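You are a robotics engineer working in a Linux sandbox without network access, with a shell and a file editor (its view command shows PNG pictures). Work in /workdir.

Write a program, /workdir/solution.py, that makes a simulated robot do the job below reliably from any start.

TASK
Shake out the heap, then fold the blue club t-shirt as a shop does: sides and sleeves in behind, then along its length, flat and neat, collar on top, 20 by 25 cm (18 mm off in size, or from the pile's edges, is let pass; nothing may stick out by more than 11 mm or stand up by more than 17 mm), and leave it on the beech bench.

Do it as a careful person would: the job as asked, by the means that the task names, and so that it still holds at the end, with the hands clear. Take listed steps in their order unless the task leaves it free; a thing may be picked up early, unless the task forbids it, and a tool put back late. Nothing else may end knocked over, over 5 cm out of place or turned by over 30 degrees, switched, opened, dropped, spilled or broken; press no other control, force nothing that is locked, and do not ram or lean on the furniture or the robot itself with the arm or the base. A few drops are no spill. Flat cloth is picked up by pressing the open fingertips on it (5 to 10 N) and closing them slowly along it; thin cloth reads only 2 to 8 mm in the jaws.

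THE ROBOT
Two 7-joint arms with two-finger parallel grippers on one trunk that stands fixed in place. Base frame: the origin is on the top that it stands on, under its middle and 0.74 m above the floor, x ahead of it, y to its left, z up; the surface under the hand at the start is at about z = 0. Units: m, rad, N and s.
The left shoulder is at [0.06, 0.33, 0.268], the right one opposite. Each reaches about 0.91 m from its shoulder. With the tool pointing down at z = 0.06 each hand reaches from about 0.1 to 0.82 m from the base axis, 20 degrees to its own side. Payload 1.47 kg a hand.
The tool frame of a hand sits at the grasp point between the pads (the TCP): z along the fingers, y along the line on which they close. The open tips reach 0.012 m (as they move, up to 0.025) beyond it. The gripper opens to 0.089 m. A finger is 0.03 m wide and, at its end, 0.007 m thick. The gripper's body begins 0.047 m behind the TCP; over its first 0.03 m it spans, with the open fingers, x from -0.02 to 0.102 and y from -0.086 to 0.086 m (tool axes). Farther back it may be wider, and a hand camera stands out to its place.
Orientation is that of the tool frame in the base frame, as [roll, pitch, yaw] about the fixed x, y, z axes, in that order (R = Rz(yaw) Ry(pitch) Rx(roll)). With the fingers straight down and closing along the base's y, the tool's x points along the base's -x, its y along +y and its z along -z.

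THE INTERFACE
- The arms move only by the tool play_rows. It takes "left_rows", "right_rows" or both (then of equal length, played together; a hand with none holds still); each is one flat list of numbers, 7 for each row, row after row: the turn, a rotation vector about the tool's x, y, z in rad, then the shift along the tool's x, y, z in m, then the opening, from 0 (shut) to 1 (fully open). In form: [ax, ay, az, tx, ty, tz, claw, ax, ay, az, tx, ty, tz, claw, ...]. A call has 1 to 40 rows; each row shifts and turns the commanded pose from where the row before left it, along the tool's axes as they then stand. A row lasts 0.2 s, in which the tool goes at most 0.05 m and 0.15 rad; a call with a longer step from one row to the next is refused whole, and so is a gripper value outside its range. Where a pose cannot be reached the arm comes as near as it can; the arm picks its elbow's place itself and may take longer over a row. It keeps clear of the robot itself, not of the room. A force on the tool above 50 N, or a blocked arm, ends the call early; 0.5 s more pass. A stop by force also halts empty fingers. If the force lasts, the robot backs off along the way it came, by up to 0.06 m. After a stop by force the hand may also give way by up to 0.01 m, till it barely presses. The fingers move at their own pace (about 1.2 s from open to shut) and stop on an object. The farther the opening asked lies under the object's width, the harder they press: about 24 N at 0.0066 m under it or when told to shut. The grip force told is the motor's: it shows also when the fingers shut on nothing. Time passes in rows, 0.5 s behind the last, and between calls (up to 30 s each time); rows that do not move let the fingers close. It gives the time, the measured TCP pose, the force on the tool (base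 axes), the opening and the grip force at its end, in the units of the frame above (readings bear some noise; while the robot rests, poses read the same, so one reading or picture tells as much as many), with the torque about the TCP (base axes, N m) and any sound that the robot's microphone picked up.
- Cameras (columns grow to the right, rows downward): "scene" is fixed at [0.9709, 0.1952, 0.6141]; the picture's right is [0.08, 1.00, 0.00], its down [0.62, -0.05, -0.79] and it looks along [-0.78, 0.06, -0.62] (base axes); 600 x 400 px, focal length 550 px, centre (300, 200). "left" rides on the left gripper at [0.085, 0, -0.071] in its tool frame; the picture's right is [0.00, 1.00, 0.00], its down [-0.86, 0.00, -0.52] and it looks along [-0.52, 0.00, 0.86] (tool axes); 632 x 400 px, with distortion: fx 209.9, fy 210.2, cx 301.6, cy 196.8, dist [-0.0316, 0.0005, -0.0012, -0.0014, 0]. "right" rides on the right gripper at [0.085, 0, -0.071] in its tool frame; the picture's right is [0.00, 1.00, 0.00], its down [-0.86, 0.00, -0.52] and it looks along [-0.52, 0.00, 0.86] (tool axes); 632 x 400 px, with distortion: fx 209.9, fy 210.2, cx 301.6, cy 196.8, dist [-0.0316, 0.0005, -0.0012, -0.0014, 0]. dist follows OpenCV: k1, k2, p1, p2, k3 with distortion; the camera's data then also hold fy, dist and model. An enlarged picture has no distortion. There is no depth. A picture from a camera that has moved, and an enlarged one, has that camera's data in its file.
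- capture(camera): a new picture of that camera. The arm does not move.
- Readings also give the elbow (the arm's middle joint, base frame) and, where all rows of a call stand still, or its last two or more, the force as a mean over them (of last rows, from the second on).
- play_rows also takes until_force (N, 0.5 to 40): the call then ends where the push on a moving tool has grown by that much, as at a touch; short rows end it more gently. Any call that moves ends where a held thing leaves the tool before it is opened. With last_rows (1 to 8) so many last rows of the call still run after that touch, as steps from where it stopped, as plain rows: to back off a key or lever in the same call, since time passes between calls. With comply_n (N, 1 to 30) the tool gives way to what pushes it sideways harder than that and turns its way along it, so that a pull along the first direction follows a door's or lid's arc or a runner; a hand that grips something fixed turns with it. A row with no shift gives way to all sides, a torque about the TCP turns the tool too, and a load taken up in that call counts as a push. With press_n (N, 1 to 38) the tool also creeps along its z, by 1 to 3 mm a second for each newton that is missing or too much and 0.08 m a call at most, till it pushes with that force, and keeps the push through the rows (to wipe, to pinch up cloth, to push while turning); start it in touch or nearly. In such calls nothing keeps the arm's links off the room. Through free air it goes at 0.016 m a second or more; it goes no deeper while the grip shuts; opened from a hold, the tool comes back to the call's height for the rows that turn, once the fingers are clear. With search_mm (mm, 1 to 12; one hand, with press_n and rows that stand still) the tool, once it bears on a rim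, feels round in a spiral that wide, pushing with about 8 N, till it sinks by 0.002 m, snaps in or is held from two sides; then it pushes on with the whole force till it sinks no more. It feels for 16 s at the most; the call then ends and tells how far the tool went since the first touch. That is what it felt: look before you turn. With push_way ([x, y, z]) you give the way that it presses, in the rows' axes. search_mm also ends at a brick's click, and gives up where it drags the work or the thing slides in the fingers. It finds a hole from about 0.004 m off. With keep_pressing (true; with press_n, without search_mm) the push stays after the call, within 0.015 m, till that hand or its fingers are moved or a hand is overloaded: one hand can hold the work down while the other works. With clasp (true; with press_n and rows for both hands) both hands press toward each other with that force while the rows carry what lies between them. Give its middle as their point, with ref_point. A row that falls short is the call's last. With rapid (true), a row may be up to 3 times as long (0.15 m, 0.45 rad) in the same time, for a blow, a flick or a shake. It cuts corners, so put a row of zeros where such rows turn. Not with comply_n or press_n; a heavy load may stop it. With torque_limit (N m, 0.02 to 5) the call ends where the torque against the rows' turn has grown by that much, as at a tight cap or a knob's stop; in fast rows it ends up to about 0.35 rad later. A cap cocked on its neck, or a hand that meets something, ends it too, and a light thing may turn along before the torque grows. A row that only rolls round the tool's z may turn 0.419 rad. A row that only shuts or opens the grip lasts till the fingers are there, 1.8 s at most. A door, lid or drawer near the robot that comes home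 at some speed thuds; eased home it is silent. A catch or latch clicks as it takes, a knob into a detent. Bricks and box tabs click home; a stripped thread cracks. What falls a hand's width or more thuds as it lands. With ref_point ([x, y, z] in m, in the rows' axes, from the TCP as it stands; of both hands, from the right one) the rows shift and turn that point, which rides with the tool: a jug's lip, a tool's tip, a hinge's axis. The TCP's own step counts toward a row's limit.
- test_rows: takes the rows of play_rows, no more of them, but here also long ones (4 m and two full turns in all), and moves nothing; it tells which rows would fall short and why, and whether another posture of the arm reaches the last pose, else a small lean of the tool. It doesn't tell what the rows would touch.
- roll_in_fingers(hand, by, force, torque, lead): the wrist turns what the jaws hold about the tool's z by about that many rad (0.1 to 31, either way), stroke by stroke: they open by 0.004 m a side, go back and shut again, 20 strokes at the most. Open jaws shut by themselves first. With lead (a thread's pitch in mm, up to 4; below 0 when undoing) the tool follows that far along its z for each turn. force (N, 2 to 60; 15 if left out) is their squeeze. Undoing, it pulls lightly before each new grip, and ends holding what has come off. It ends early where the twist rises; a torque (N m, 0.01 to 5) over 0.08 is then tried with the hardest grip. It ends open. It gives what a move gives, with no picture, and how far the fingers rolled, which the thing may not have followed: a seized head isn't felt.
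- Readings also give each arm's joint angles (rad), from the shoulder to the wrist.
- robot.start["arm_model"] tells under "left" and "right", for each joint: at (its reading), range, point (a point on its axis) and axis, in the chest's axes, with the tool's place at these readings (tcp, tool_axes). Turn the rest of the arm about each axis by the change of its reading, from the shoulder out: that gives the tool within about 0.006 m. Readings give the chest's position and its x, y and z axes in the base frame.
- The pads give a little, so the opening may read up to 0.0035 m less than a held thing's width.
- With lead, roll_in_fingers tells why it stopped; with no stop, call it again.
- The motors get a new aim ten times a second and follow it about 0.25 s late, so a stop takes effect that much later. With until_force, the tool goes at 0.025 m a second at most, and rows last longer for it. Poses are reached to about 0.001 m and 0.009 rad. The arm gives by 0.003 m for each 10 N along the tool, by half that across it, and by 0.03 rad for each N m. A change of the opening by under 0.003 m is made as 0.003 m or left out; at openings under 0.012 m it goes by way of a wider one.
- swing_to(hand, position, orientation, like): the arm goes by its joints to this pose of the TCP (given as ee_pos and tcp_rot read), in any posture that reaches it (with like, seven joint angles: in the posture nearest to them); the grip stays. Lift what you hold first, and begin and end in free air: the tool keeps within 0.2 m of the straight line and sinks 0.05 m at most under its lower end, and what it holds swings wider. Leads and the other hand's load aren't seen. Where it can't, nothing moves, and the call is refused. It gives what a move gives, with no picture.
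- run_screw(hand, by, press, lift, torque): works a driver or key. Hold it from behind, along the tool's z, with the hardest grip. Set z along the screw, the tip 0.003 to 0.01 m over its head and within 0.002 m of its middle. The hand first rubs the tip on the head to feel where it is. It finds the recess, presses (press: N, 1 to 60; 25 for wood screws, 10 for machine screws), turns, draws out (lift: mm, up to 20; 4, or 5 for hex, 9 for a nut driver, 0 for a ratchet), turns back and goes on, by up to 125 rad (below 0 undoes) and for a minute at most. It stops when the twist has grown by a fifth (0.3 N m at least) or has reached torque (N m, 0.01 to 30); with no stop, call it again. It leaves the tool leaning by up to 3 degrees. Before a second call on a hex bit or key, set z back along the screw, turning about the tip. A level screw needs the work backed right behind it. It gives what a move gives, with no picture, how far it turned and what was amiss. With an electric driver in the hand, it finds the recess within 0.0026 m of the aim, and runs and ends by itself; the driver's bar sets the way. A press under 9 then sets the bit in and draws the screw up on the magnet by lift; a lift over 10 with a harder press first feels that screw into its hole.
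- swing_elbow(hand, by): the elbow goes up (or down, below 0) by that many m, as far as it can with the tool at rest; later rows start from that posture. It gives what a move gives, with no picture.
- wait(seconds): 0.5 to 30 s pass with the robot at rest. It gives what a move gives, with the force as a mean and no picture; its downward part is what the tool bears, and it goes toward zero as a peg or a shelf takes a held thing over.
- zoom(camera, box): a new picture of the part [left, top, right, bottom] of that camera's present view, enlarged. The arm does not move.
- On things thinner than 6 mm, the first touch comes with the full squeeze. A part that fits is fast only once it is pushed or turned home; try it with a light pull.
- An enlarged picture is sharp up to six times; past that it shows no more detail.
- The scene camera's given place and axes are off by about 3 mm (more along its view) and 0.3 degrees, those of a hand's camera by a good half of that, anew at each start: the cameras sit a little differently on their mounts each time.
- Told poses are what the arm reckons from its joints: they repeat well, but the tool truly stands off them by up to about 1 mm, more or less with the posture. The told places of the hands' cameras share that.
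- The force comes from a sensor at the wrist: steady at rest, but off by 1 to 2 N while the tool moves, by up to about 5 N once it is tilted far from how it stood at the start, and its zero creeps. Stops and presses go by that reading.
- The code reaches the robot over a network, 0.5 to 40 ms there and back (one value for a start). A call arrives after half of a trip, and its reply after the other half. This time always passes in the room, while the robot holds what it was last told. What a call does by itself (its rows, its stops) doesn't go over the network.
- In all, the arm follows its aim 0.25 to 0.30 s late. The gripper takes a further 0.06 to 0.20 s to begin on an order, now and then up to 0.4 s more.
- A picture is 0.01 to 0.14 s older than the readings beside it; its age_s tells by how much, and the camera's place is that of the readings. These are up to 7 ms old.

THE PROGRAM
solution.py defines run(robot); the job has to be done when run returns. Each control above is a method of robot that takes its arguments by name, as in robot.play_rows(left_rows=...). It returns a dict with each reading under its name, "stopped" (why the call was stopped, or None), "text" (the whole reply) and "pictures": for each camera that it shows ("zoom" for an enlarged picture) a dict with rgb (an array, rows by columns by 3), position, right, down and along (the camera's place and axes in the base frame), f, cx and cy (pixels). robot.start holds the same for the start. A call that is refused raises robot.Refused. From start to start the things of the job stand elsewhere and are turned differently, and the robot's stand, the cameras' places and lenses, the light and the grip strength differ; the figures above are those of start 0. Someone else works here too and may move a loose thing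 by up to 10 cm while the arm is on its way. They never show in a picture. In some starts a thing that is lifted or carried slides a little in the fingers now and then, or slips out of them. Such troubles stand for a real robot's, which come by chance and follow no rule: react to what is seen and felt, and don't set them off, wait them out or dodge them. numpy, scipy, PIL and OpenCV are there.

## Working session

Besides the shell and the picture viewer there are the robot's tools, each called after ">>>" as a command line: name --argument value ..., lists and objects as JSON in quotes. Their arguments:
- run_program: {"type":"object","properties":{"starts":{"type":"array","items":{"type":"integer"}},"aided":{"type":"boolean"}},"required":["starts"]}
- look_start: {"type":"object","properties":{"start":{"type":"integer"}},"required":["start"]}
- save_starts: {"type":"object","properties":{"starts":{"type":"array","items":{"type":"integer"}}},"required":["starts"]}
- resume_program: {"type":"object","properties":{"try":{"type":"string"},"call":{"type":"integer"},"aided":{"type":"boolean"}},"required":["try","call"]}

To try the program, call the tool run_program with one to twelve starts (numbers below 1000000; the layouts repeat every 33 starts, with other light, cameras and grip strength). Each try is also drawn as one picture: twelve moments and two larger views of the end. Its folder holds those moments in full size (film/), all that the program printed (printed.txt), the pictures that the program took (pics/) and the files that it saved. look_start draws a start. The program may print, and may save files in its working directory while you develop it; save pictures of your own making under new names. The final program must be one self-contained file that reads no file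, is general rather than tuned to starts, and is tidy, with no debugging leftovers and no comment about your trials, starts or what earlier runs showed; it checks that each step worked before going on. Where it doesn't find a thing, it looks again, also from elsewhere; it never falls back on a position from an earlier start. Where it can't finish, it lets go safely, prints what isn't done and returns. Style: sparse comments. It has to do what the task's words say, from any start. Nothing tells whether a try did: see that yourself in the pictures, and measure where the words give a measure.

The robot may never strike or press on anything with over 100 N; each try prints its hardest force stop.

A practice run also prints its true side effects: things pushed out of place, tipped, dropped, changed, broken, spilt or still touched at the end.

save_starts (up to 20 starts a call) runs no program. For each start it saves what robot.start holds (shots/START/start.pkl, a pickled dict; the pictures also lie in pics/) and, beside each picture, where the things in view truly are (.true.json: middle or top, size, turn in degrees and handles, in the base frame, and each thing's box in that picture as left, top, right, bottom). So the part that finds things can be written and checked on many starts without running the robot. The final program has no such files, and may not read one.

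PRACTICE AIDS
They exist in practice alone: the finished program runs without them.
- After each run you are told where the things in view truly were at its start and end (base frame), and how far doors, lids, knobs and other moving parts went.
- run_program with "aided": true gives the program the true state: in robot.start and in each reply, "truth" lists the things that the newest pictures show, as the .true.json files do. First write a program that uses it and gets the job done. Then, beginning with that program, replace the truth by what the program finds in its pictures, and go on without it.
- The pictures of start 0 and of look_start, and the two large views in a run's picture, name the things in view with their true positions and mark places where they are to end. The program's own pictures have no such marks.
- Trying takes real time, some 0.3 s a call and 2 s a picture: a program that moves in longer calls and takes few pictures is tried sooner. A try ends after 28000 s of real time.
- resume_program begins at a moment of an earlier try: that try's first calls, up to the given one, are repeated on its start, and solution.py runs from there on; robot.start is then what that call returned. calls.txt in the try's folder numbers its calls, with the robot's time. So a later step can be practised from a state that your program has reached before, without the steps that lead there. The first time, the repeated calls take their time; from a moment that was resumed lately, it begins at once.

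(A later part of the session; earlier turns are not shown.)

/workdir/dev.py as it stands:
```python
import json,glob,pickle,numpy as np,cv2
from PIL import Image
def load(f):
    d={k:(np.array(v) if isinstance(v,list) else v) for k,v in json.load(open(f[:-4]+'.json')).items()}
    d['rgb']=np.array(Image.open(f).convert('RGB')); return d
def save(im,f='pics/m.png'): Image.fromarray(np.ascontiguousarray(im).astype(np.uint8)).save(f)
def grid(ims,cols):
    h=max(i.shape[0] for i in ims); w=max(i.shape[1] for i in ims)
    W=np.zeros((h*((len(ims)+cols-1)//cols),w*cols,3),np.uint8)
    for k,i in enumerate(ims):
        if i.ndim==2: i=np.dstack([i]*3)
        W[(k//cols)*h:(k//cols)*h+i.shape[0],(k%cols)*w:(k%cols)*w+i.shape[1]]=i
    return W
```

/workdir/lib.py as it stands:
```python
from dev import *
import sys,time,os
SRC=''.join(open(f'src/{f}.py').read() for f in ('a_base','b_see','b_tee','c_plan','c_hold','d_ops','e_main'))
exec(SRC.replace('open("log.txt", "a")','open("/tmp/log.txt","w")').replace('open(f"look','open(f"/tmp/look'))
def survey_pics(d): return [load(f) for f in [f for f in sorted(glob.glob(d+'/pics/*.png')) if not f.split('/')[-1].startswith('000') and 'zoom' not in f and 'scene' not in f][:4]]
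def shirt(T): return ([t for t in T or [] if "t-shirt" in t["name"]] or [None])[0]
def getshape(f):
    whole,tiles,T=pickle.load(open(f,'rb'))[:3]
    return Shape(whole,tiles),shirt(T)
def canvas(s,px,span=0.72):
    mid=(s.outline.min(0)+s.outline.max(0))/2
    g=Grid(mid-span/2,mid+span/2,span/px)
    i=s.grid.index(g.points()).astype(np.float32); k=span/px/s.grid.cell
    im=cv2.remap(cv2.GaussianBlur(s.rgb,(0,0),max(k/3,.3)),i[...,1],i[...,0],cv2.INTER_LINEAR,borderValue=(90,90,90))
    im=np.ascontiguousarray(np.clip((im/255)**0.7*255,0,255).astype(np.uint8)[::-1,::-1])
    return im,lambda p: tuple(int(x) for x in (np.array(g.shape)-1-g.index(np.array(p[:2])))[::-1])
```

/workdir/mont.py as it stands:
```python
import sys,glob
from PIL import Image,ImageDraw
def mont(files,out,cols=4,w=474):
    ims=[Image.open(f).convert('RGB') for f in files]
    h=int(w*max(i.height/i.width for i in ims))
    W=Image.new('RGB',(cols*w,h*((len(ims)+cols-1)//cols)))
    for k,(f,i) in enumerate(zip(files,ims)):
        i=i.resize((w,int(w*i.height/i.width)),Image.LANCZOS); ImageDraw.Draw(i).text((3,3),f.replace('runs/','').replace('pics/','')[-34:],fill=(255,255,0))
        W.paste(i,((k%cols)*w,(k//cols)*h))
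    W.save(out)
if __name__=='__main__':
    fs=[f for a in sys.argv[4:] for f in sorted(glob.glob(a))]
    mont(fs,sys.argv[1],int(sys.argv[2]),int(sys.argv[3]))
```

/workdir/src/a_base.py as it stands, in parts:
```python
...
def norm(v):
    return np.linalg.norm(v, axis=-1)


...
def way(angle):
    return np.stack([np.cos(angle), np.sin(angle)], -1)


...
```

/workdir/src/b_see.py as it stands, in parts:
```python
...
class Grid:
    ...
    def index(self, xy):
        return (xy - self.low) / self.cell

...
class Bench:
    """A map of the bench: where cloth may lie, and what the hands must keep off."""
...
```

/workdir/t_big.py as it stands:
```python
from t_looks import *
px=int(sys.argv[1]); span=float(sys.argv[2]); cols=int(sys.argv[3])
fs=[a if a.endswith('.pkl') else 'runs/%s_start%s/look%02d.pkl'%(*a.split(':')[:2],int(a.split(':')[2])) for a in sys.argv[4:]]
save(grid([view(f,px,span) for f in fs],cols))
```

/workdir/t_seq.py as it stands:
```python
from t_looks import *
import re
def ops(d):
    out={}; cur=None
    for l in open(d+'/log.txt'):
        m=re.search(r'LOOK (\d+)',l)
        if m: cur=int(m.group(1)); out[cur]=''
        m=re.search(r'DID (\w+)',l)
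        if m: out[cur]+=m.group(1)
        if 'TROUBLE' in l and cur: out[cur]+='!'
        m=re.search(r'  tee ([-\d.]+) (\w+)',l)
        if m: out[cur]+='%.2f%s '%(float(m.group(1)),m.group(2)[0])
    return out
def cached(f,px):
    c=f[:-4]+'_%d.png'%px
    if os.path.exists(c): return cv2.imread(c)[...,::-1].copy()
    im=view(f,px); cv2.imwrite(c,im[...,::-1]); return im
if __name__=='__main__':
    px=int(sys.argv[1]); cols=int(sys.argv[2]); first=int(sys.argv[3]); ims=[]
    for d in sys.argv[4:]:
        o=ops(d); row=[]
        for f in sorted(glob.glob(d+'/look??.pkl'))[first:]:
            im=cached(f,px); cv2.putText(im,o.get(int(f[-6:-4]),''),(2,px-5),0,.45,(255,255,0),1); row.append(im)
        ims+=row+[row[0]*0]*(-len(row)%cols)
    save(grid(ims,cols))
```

```bash
cd /workdir && cat t_map.py; grep -n "survey_pics" -A12 lib.py | head -40; f(){ awk "/LOOK $2 /{p=1} p{print} /DID/{if(p)exit}" runs/012_start$1/log.txt | grep -vE "swing [0-9]|tub check" | cut -c1-250; }; f 2 4; f 3 10
```

```text
from dev import *
import sys,time
exec(''.join(open(f'src/{f}.py').read() for f in ('a_base','b_see','b_tee')).replace('"log.txt"','"/dev/null"'))
def survey_pics(d): return [load(f) for f in [f for f in sorted(glob.glob(d+'/pics/*.png')) if not f.split('/')[-1].startswith('000') and 'zoom' not in f and 'scene' not in f][:4]]
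if __name__=='__main__':
    ims=[]
    for d in sorted(glob.glob(sys.argv[1])):
        t=time.time(); B=Bench(survey_pics(d)); dt=time.time()-t
        v=np.dstack([B.solid*150+(B.wall_field<0)*100,B.free*200,B.shirt*255]).astype(np.uint8)
        v=np.ascontiguousarray(v[::-1,::-1]); cv2.putText(v,d[5:],(2,12),0,.45,(255,255,255),1)
        ims+=[v]
    print(dt)
    save(grid(ims,4))
5:def survey_pics(d): return [load(f) for f in [f for f in sorted(glob.glob(d+'/pics/*.png')) if not f.split('/')[-1].startswith('000') and 'zoom' not in f and 'scene' not in f][:4]]
6-def shirt(T): return ([t for t in T or [] if "t-shirt" in t["name"]] or [None])[0]
7-def getshape(f):
8-    whole,tiles,T=pickle.load(open(f,'rb'))[:3]
9-    return Shape(whole,tiles),shirt(T)
10-def canvas(s,px,span=0.72):
11-    mid=(s.outline.min(0)+s.outline.max(0))/2
12-    g=Grid(mid-span/2,mid+span/2,span/px)
13-    i=s.grid.index(g.points()).astype(np.float32); k=span/px/s.grid.cell
14-    im=cv2.remap(cv2.GaussianBlur(s.rgb,(0,0),max(k/3,.3)),i[...,1],i[...,0],cv2.INTER_LINEAR,borderValue=(90,90,90))
15-    im=np.ascontiguousarray(np.clip((im/255)**0.7*255,0,255).astype(np.uint8)[::-1,::-1])
16-    return im,lambda p: tuple(int(x) for x in (np.array(g.shape)-1-g.index(np.array(p[:2])))[::-1])
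[1368] LOOK 4 96.0 left area 0.06 [{}, {'top_z': 0.059, 'own_corners': [[0.318, -0.055, 0.002], [0.38, -0.238, 0.004], [0.336, 0.0, 0.007], [0.257, 0.185, 0.035]], 'lies_open': 0.33, 'neck': [0.255, 0.178, 0.002]}, {'centre': [0.218, -0.512, 0.043]}]
[1371]   option blind 0.201 0.048 [0.209, 0.172] None [0.378, -0.232] None
[1371]   option cone 0.178 0 [0.378, -0.232] None
[1371]   option cone 0.178 0 [0.378, -0.232] None
[1371]   option cone 0.1 0 [0.209, 0.172] None
[1371]   option cone 0.095 0 [0.217, 0.214] None
[1371]   option cone 0.088 0 [0.264, 0.217] None
[1371]   carry blind 0.048 [0.505, -0.045] [-0.707, -0.707] [-0.707, 0.707]
[1384]    play 104.4 1 {} l [0.209, 0.172, 0.16] 0.045 [0.2, -0.1, 0.0] [-0.0, -1.2, 0.7, 2.8, 0.7, 1.5, 0.2] -0.2 r [0.377, -0.232, 0.16] 0.044 [-0.1, 0.2, 0.4] [-0.3, -0.5, 0.6, 2.6, 0.3, 1.0, 1.5] -0.03 
[1407]    play 106.4 4 {} l [0.209, 0.173, 0.008] 0.045 [-0.2, 0.1, 1.3] [0.5, -0.5, 0.5, 3.1, 0.5, 0.5, 0.6] -0.04 r [0.379, -0.233, 0.008] 0.044 [-0.3, 0.3, 0.4] [-0.4, -0.0, 0.7, 2.7, 0.0, 0.4, 1.7] 0.11 
[1486]    play 109.0 5 {'press_n': 7} l [0.217, 0.172, 0.007] 0.008 [-0.8, -0.8, 9.3] [0.4, -0.4, 0.5, 3.1, 0.5, 0.5, 0.6] -0.03 r [0.379, -0.225, 0.001] 0.005 [-5.8, -1.1, 19.2] [-0.4, 0.0, 0.7, 2.7, -0.0, 0.4, 1.7] 0.12 
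[1571]    play 111.2 8 {'rapid': True} l [0.213, -0.036, 0.437] 0.008 [0.6, -0.4, -0.3] [0.2, -0.3, 0.8, 1.5, 0.2, 1.8, 1.5] 0.01 r [0.509, -0.335, 0.439] 0.004 [-1.0, 0.2, 0.4] [-0.4, 0.0, 0.4, 1.4, -0.0, 1.8, 1.0] 0.11 
[1623]    play 113.4 12 {'until_force': 2.5} l [0.191, -0.014, 0.437] 0.008 [1.7, -1.7, -0.4] [0.2, -0.4, 0.7, 1.6, 0.3, 1.8, 1.4] -0.03 r [0.53, -0.356, 0.437] 0.004 [-1.9, 1.9, -0.2] [-0.4, 0.1, 0.4, 1.3, -0.0, 1.8, 1.0] 0.14 stopped in row 8 (righ
[1623]   taut 0.468 0.438 0.481
[1696]    play 116.1 10 {'rapid': True} l [0.198, -0.023, 0.442] 0.008 [0.9, -0.7, -0.5] [0.2, -0.4, 0.7, 1.6, 0.2, 1.8, 1.4] -0.01 r [0.528, -0.351, 0.442] 0.004 [-0.9, 0.6, -0.1] [-0.3, 0.1, 0.3, 1.2, -0.0, 1.8, 1.0] 0.14 
[1822]    play 120.8 17 {} l [0.339, 0.121, 0.013] 0.008 [0.6, -0.9, 0.5] [-0.1, 0.0, 0.7, 2.7, -0.0, 0.4, 1.1] 0.11 r [0.668, -0.209, 0.015] 0.004 [-1.1, 0.7, 0.2] [-0.1, 0.8, 0.3, 1.5, -0.3, 0.9, 1.4] 0.3 
[1898]    play 123.6 8 {} l [0.339, 0.121, 0.16] 0.045 [0.2, 0.1, -0.2] [0.0, -0.4, 0.6, 2.5, 0.3, 1.0, 0.9] -0.02 r [0.668, -0.209, 0.159] 0.044 [-0.5, 0.3, -0.3] [-0.1, 0.6, 0.4, 1.4, -0.2, 1.2, 1.3] 0.26 
[1898] DID blind 123.6
[2721] LOOK 10 275.3 left area 0.071 [{}, {'top_z': 0.044, 'own_corners': [[0.415, -0.044, 0.042], [0.526, -0.159, 0.004], [0.427, -0.132, 0.013], [0.143, 0.088, 0.02]], 'lies_open': 0.4, 'neck': [0.249, -0.066, 0.003]}, {'centre': [0.314, -0.495, 0.
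[2725]   tee 0.512 True 0.374
[2726]   option blind 0.253 0.089 [0.125, 0.11] None [0.523, -0.144] None
[2726]   option cone 0.18 0 [0.523, -0.144] None
[2726]   option cone 0.18 0 [0.523, -0.144] None
[2726]   option blind 0.132 0.089 [0.523, -0.144] None [0.125, 0.11] None
[2726]   option cone 0.127 0 [0.357, -0.152] None
[2726]   option cone 0.127 0 [0.357, -0.152] None
[2726]   carry blind 0.089 [0.49, -0.045] [-0.707, -0.707] [-0.707, 0.707]
[2742]    play 286.7 1 {} l [0.125, 0.11, 0.16] 0.044 [0.2, 0.1, 0.1] [0.4, -1.2, 0.7, 2.8, 0.7, 1.4, 0.5] -0.19 r [0.523, -0.143, 0.16] 0.044 [0.2, 0.1, -0.1] [0.4, 0.1, 0.0, 2.0, 0.0, 1.0, -2.0] 0.15 
[2755]    play 288.7 4 {} l [0.124, 0.11, 0.008] 0.044 [0.2, 1.1, 0.5] [0.8, -0.4, 0.7, 3.1, 0.6, 0.5, 0.8] -0.02 r [0.523, -0.145, 0.009] 0.044 [0.2, 0.2, -0.1] [0.4, 0.4, 0.0, 2.1, -0.0, 0.6, -2.0] 0.21 
[2805]    play 291.1 5 {'press_n': 7} l [0.132, 0.108, 0.004] 0.007 [-0.4, 2.4, 9.6] [0.8, -0.4, 0.7, 3.1, 0.6, 0.4, 0.8] -0.01 r [0.521, -0.14, 0.001] 0.004 [-0.3, -0.8, 8.5] [0.4, 0.4, 0.0, 2.1, -0.0, 0.6, -1.9] 0.22 
[2855]    play 293.2 8 {'rapid': True} l [0.194, -0.017, 0.417] 0.006 [0.3, 0.4, -0.2] [0.6, -0.3, 0.4, 1.7, 0.1, 1.7, 0.8] 0.01 r [0.516, -0.344, 0.414] 0.003 [-0.4, 0.1, -0.4] [0.1, 0.0, -0.1, 1.4, 0.0, 1.7, -2.2] 0.11 
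[2896]    play 296.2 12 {'until_force': 2.5} l [0.159, 0.018, 0.417] 0.006 [1.8, -1.0, -0.5] [0.7, -0.5, 0.4, 1.8, 0.2, 1.8, 0.8] -0.03 r [0.55, -0.378, 0.414] 0.003 [-1.5, 1.9, -0.4] [0.1, 0.1, -0.2, 1.3, 0.0, 1.7, -2.3] 0.15 stopped in row 12 (righ
[2896]   taut 0.502 0.472 0.557
[2949]    play 298.9 10 {'rapid': True} l [0.165, 0.012, 0.421] 0.006 [1.1, -0.4, -0.3] [0.6, -0.4, 0.4, 1.8, 0.2, 1.8, 0.7] -0.02 r [0.547, -0.371, 0.421] 0.003 [-0.6, 1.0, -0.3] [0.0, 0.1, -0.2, 1.2, 0.0, 1.8, -2.2] 0.15 
[3021]    play 302.8 17 {} l [0.298, 0.145, 0.014] 0.006 [0.6, -0.6, 0.6] [0.4, -0.1, 0.3, 2.8, 0.1, 0.6, 0.3] 0.08 r [0.682, -0.238, 0.014] 0.003 [-0.8, 0.8, 0.1] [0.2, 0.8, -0.1, 1.5, 0.1, 0.9, -2.0] 0.3 
[3051]    play 306.3 8 {} l [0.297, 0.145, 0.16] 0.044 [0.1, 0.6, -0.1] [0.4, -0.5, 0.2, 2.6, 0.1, 1.1, 0.3] -0.02 r [0.681, -0.239, 0.159] 0.044 [0.2, 0.2, 0.4] [0.2, 0.6, -0.1, 1.4, 0.0, 1.2, -2.0] 0.26 
[3051] DID blind 306.3
```

```bash
cd /workdir && cat > t_map.py <<'EOF'
from lib import *
def true_bench(s):
    s%=33
    if s in (0,9,12,13,14,16,18,20,21,28): return np.array([(-.177,-.405),(.673,-.405),(.673,.875),(-.177,.875)])
    if s in (2,3,6,10,19,23,25,26,32):
        a,b=way(np.radians(-45)),way(np.radians(45)); return np.array([np.array([.009,-.153])+i*.64*a+j*.425*b for i,j in ((1,1),(1,-1),(-1,-1),(-1,1))])
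    return np.array([(-.073,-.775),(.777,-.775),(.777,.505),(-.073,.505)])
if __name__=='__main__':
    ims=[]
    for d in [d for a in sys.argv[1:] for d in sorted(glob.glob(a))]:
        t=time.time(); B=Bench(survey_pics(d)); dt=time.time()-t
        v=np.dstack([B.solid*150+(B.wall_field<0)*100,B.free*200,B.shirt*255]).astype(np.uint8)
        cv2.polylines(v,[np.rint(B.grid.index(true_bench(int(d.split('start')[1])))[:,::-1]).astype(np.int32)],True,(255,255,255),1)
        v=np.ascontiguousarray(v[::-1,::-1]); cv2.putText(v,d[5:],(2,12),0,.45,(255,255,255),1)
        ims+=[v]
    print(dt)
    save(grid(ims,4))
EOF
python3 t_map.py 'runs/012_*' 'runs/011_start2' 'runs/008_start[236]' 2>&1 | tail -1; python3 mont.py pics/m1.png 2 800 'runs/012_start2/pics/00[1-9]_*t.png'
```

```text
1.3759312629699707
```

View /workdir/pics/m.png

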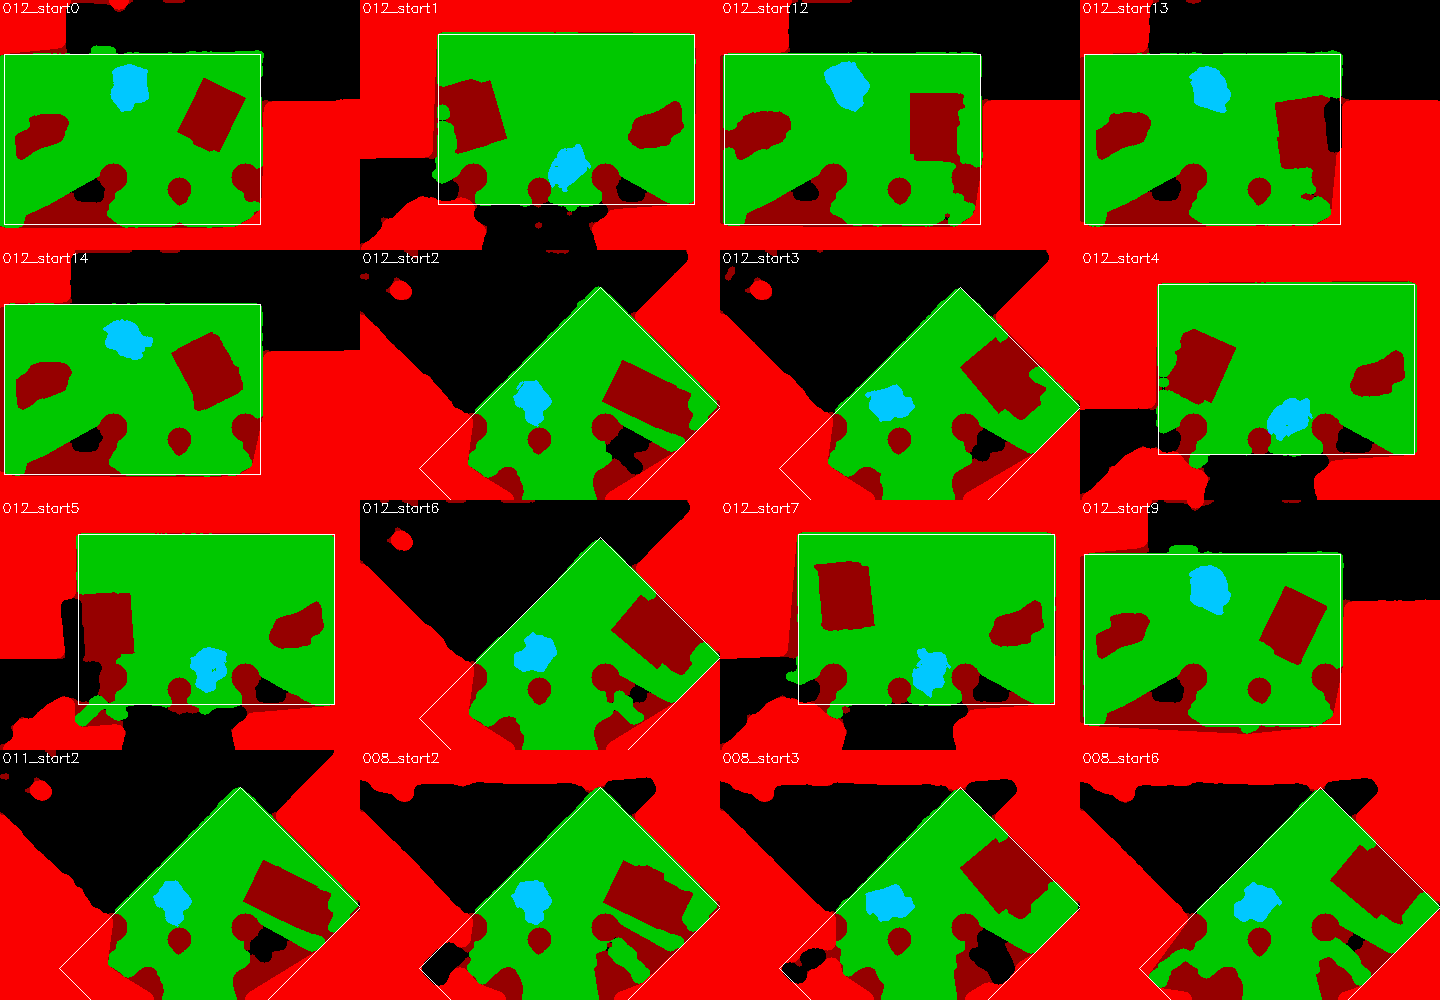

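View /workdir/pics/m1.png

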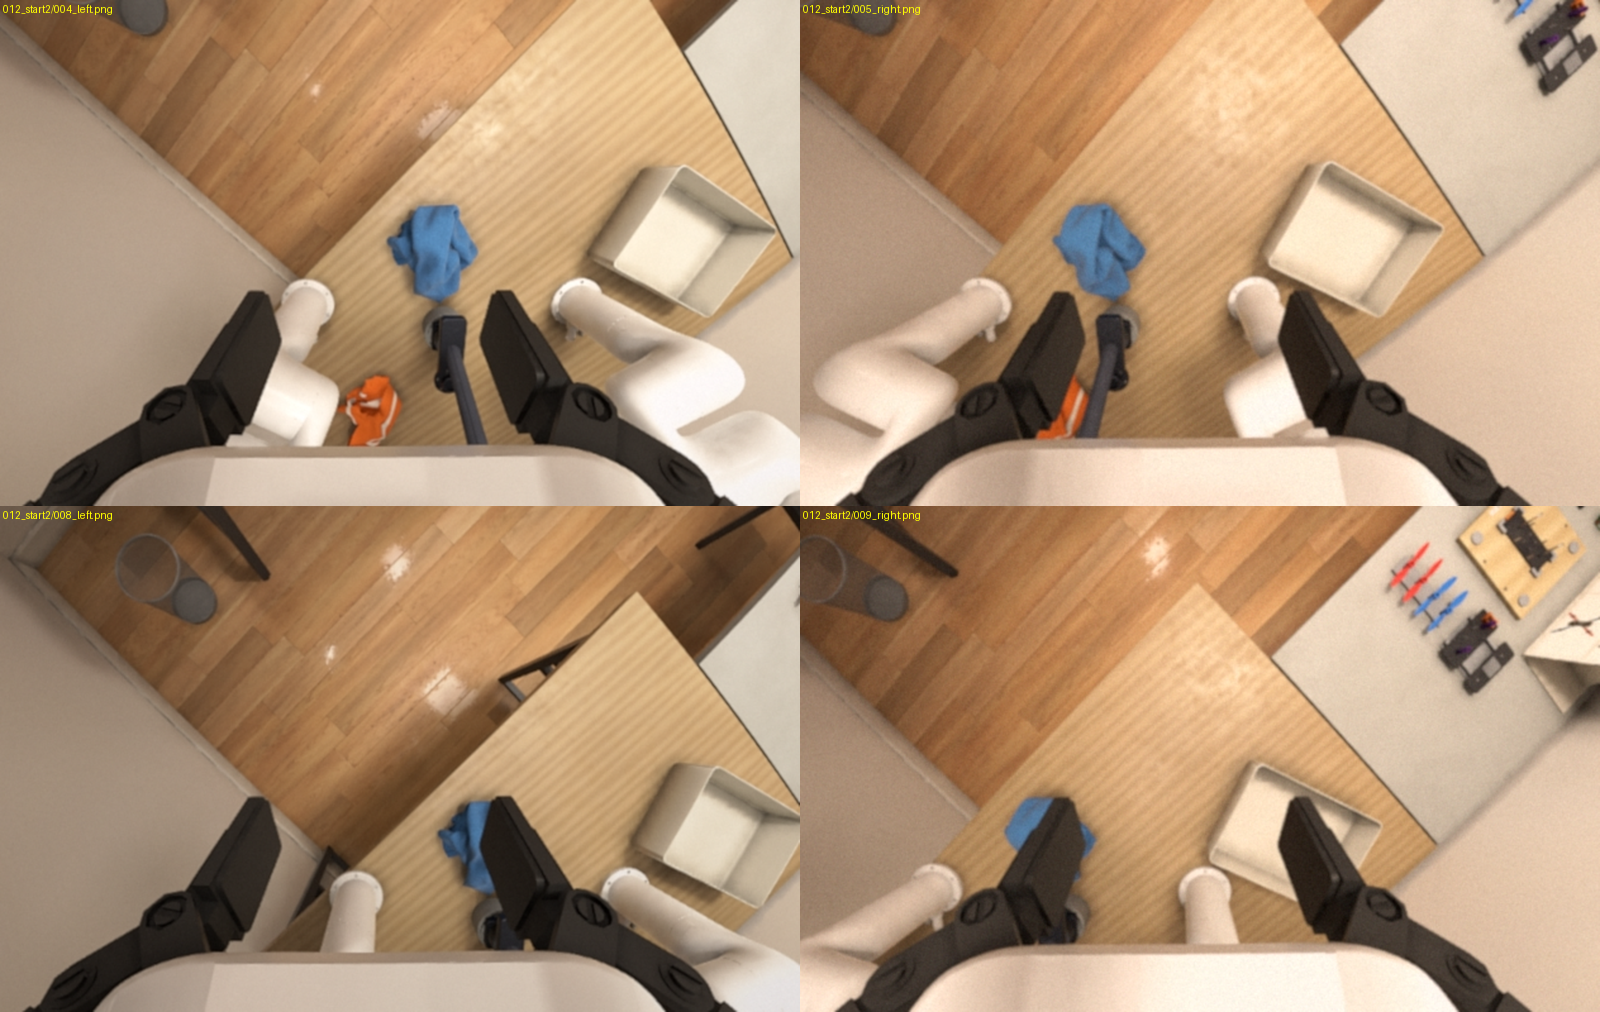

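```bash
cd /workdir
python3 - <<'EOF'
import re,glob,numpy as np
rows=[]
for f in glob.glob('runs/012_*/log.txt'):
    L=[l for l in open(f) if ' play ' in l]
    for a,b in zip(L,L[1:]):
        if 'press_n' in b:
            pat=r' ([lr]) (\[.*?\]) ([\d.]+) (\[.*?\]) (\[.*?\])'
            for m,n in zip(re.findall(pat,a),re.findall(pat,b)):
                p,q=np.array(eval(m[1])),np.array(eval(n[1])); J=eval(n[4]); J0=eval(m[4])
                r=np.hypot(p[0]-.06,p[1]-(.33 if m[0]=='l' else -.33))
                rows.append((r,J[2],J[3],np.abs(np.array(J)-J0).max(),np.linalg.norm(p[:2]-q[:2])*1e3,eval(n[3])[2],float(n[2])*1e3,'stopped' in b))
rows.sort()
for r in rows[:42]: print('r %.3f J3 %.1f J4 %.1f dJ %.1f move %.0f Fz %.1f gap %.0f %s'%r)
print(len(rows)); R=np.array(rows[42:],float); print(np.percentile(R,[0,5,50,95,100],axis=0).round(2))
EOF
```

```text
r 0.208 J3 0.4 J4 3.1 dJ 0.1 move 7 Fz 8.2 gap 10 False
r 0.216 J3 0.5 J4 3.1 dJ 0.1 move 8 Fz 9.3 gap 8 False
r 0.225 J3 -1.3 J4 3.0 dJ 0.1 move 10 Fz 8.0 gap 8 False
r 0.225 J3 0.6 J4 3.1 dJ 0.1 move 10 Fz 9.7 gap 7 False
r 0.228 J3 0.7 J4 3.0 dJ 0.1 move 10 Fz 6.5 gap 7 False
r 0.229 J3 0.7 J4 3.1 dJ 0.1 move 8 Fz 9.6 gap 7 False
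r 0.234 J3 0.7 J4 3.0 dJ 0.1 move 3 Fz 0.9 gap 8 True
r 0.249 J3 0.9 J4 3.0 dJ 0.0 move 2 Fz 6.4 gap 5 False
r 0.250 J3 0.9 J4 3.0 dJ 0.1 move 9 Fz 12.3 gap 5 False
r 0.254 J3 -1.2 J4 3.0 dJ 0.1 move 6 Fz 3.6 gap 20 True
r 0.264 J3 -1.3 J4 2.9 dJ 0.1 move 1 Fz 14.2 gap 7 False
r 0.264 J3 1.2 J4 2.9 dJ 0.1 move 2 Fz 5.6 gap 4 False
r 0.267 J3 0.9 J4 2.9 dJ 0.1 move 8 Fz -0.2 gap 16 True
r 0.270 J3 1.2 J4 2.9 dJ 0.1 move 3 Fz 7.6 gap 4 False
r 0.274 J3 1.2 J4 2.9 dJ 0.1 move 9 Fz 11.8 gap 7 False
r 0.278 J3 0.9 J4 2.9 dJ 0.1 move 1 Fz 7.1 gap 4 False
r 0.280 J3 1.1 J4 2.9 dJ 0.1 move 11 Fz 10.3 gap 4 False
r 0.287 J3 1.1 J4 2.9 dJ 0.1 move 10 Fz 9.9 gap 6 False
r 0.287 J3 1.1 J4 2.9 dJ 0.1 move 11 Fz 10.7 gap 5 False
r 0.288 J3 -1.0 J4 2.9 dJ 0.1 move 1 Fz 7.6 gap 4 False
r 0.302 J3 1.0 J4 2.8 dJ 0.2 move 8 Fz 17.5 gap 4 False
r 0.312 J3 0.0 J4 2.8 dJ 0.0 move 5 Fz 11.2 gap 7 False
r 0.315 J3 0.9 J4 2.8 dJ 0.2 move 8 Fz 5.1 gap 4 True
r 0.321 J3 -0.3 J4 2.8 dJ 0.1 move 2 Fz 7.0 gap 4 False
r 0.327 J3 -0.6 J4 2.8 dJ 0.1 move 4 Fz 9.7 gap 8 False
r 0.328 J3 0.8 J4 2.7 dJ 0.1 move 10 Fz 10.4 gap 6 False
r 0.333 J3 0.7 J4 2.7 dJ 0.0 move 8 Fz 19.2 gap 5 False
r 0.335 J3 -0.4 J4 2.7 dJ 0.0 move 7 Fz 8.5 gap 4 False
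r 0.339 J3 -0.3 J4 2.7 dJ 0.0 move 9 Fz 7.5 gap 7 False
r 0.342 J3 0.2 J4 2.7 dJ 0.0 move 6 Fz 8.5 gap 4 False
r 0.344 J3 -0.0 J4 2.7 dJ 0.1 move 8 Fz 7.6 gap 7 False
r 0.344 J3 0.1 J4 2.7 dJ 0.1 move 9 Fz 14.2 gap 4 False
r 0.344 J3 -0.0 J4 2.7 dJ 0.1 move 10 Fz 7.1 gap 6 False
r 0.347 J3 -0.3 J4 2.7 dJ 0.1 move 2 Fz 7.5 gap 5 False
r 0.350 J3 -0.3 J4 2.7 dJ 0.1 move 9 Fz 9.5 gap 6 False
r 0.351 J3 -0.1 J4 2.7 dJ 0.1 move 9 Fz 9.3 gap 6 False
r 0.352 J3 -0.4 J4 2.7 dJ 0.1 move 1 Fz 7.0 gap 6 False
r 0.353 J3 -0.2 J4 2.7 dJ 0.1 move 1 Fz 6.5 gap 4 False
r 0.358 J3 -0.1 J4 2.6 dJ 0.1 move 10 Fz 9.9 gap 7 False
r 0.361 J3 0.1 J4 2.6 dJ 0.0 move 8 Fz 7.7 gap 6 False
r 0.362 J3 0.1 J4 2.7 dJ 0.1 move 5 Fz 9.0 gap 4 False
r 0.363 J3 -0.2 J4 2.6 dJ 0.0 move 7 Fz 9.8 gap 6 False
207
[[ 0.36 -0.3   1.1   0.    1.    2.    3.    0.  ]
 [ 0.39 -0.1   1.3   0.    2.    6.    3.    0.  ]
 [ 0.52  0.    2.    0.1   5.1   7.9   5.    0.  ]
 [ 0.66  0.18  2.6   0.1   9.39 10.58 11.    0.  ]
 [ 0.71  0.5   2.6   0.1  10.82 12.   26.    1.  ]]
```

```bash
cd /workdir; ls; wc -l src/*.py; cat build.sh
```

```text
__pycache__
build.sh
c1.py
dev.py
k1.py
lay.py
lib.py
mock.py
mont.py
old
pics
runs
shots
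solution.py
src
start0
t_big.py
t_fit.py
t_fit2.py
t_looks.py
t_map.py
t_mock.py
t_mock5.py
t_opt.py
t_plan.py
t_rec.py
t_seq.py
t_tub.py
  211 src/a_base.py
  269 src/b_see.py
   99 src/b_tee.py
  192 src/c_hold.py
  149 src/c_plan.py
  233 src/d_ops.py
   32 src/e1.py
   84 src/e2.py
   50 src/e3.py
   30 src/e4.py
  131 src/e5.py
  103 src/e_main.py
   37 src/kin.py
   90 src/lib0.py
   31 src/vis0.py
 1741 total
#!/bin/sh
cd /workdir && cat src/a_base.py src/b_see.py src/b_tee.py src/c_plan.py src/c_hold.py src/d_ops.py src/e_main.py > solution.py
```

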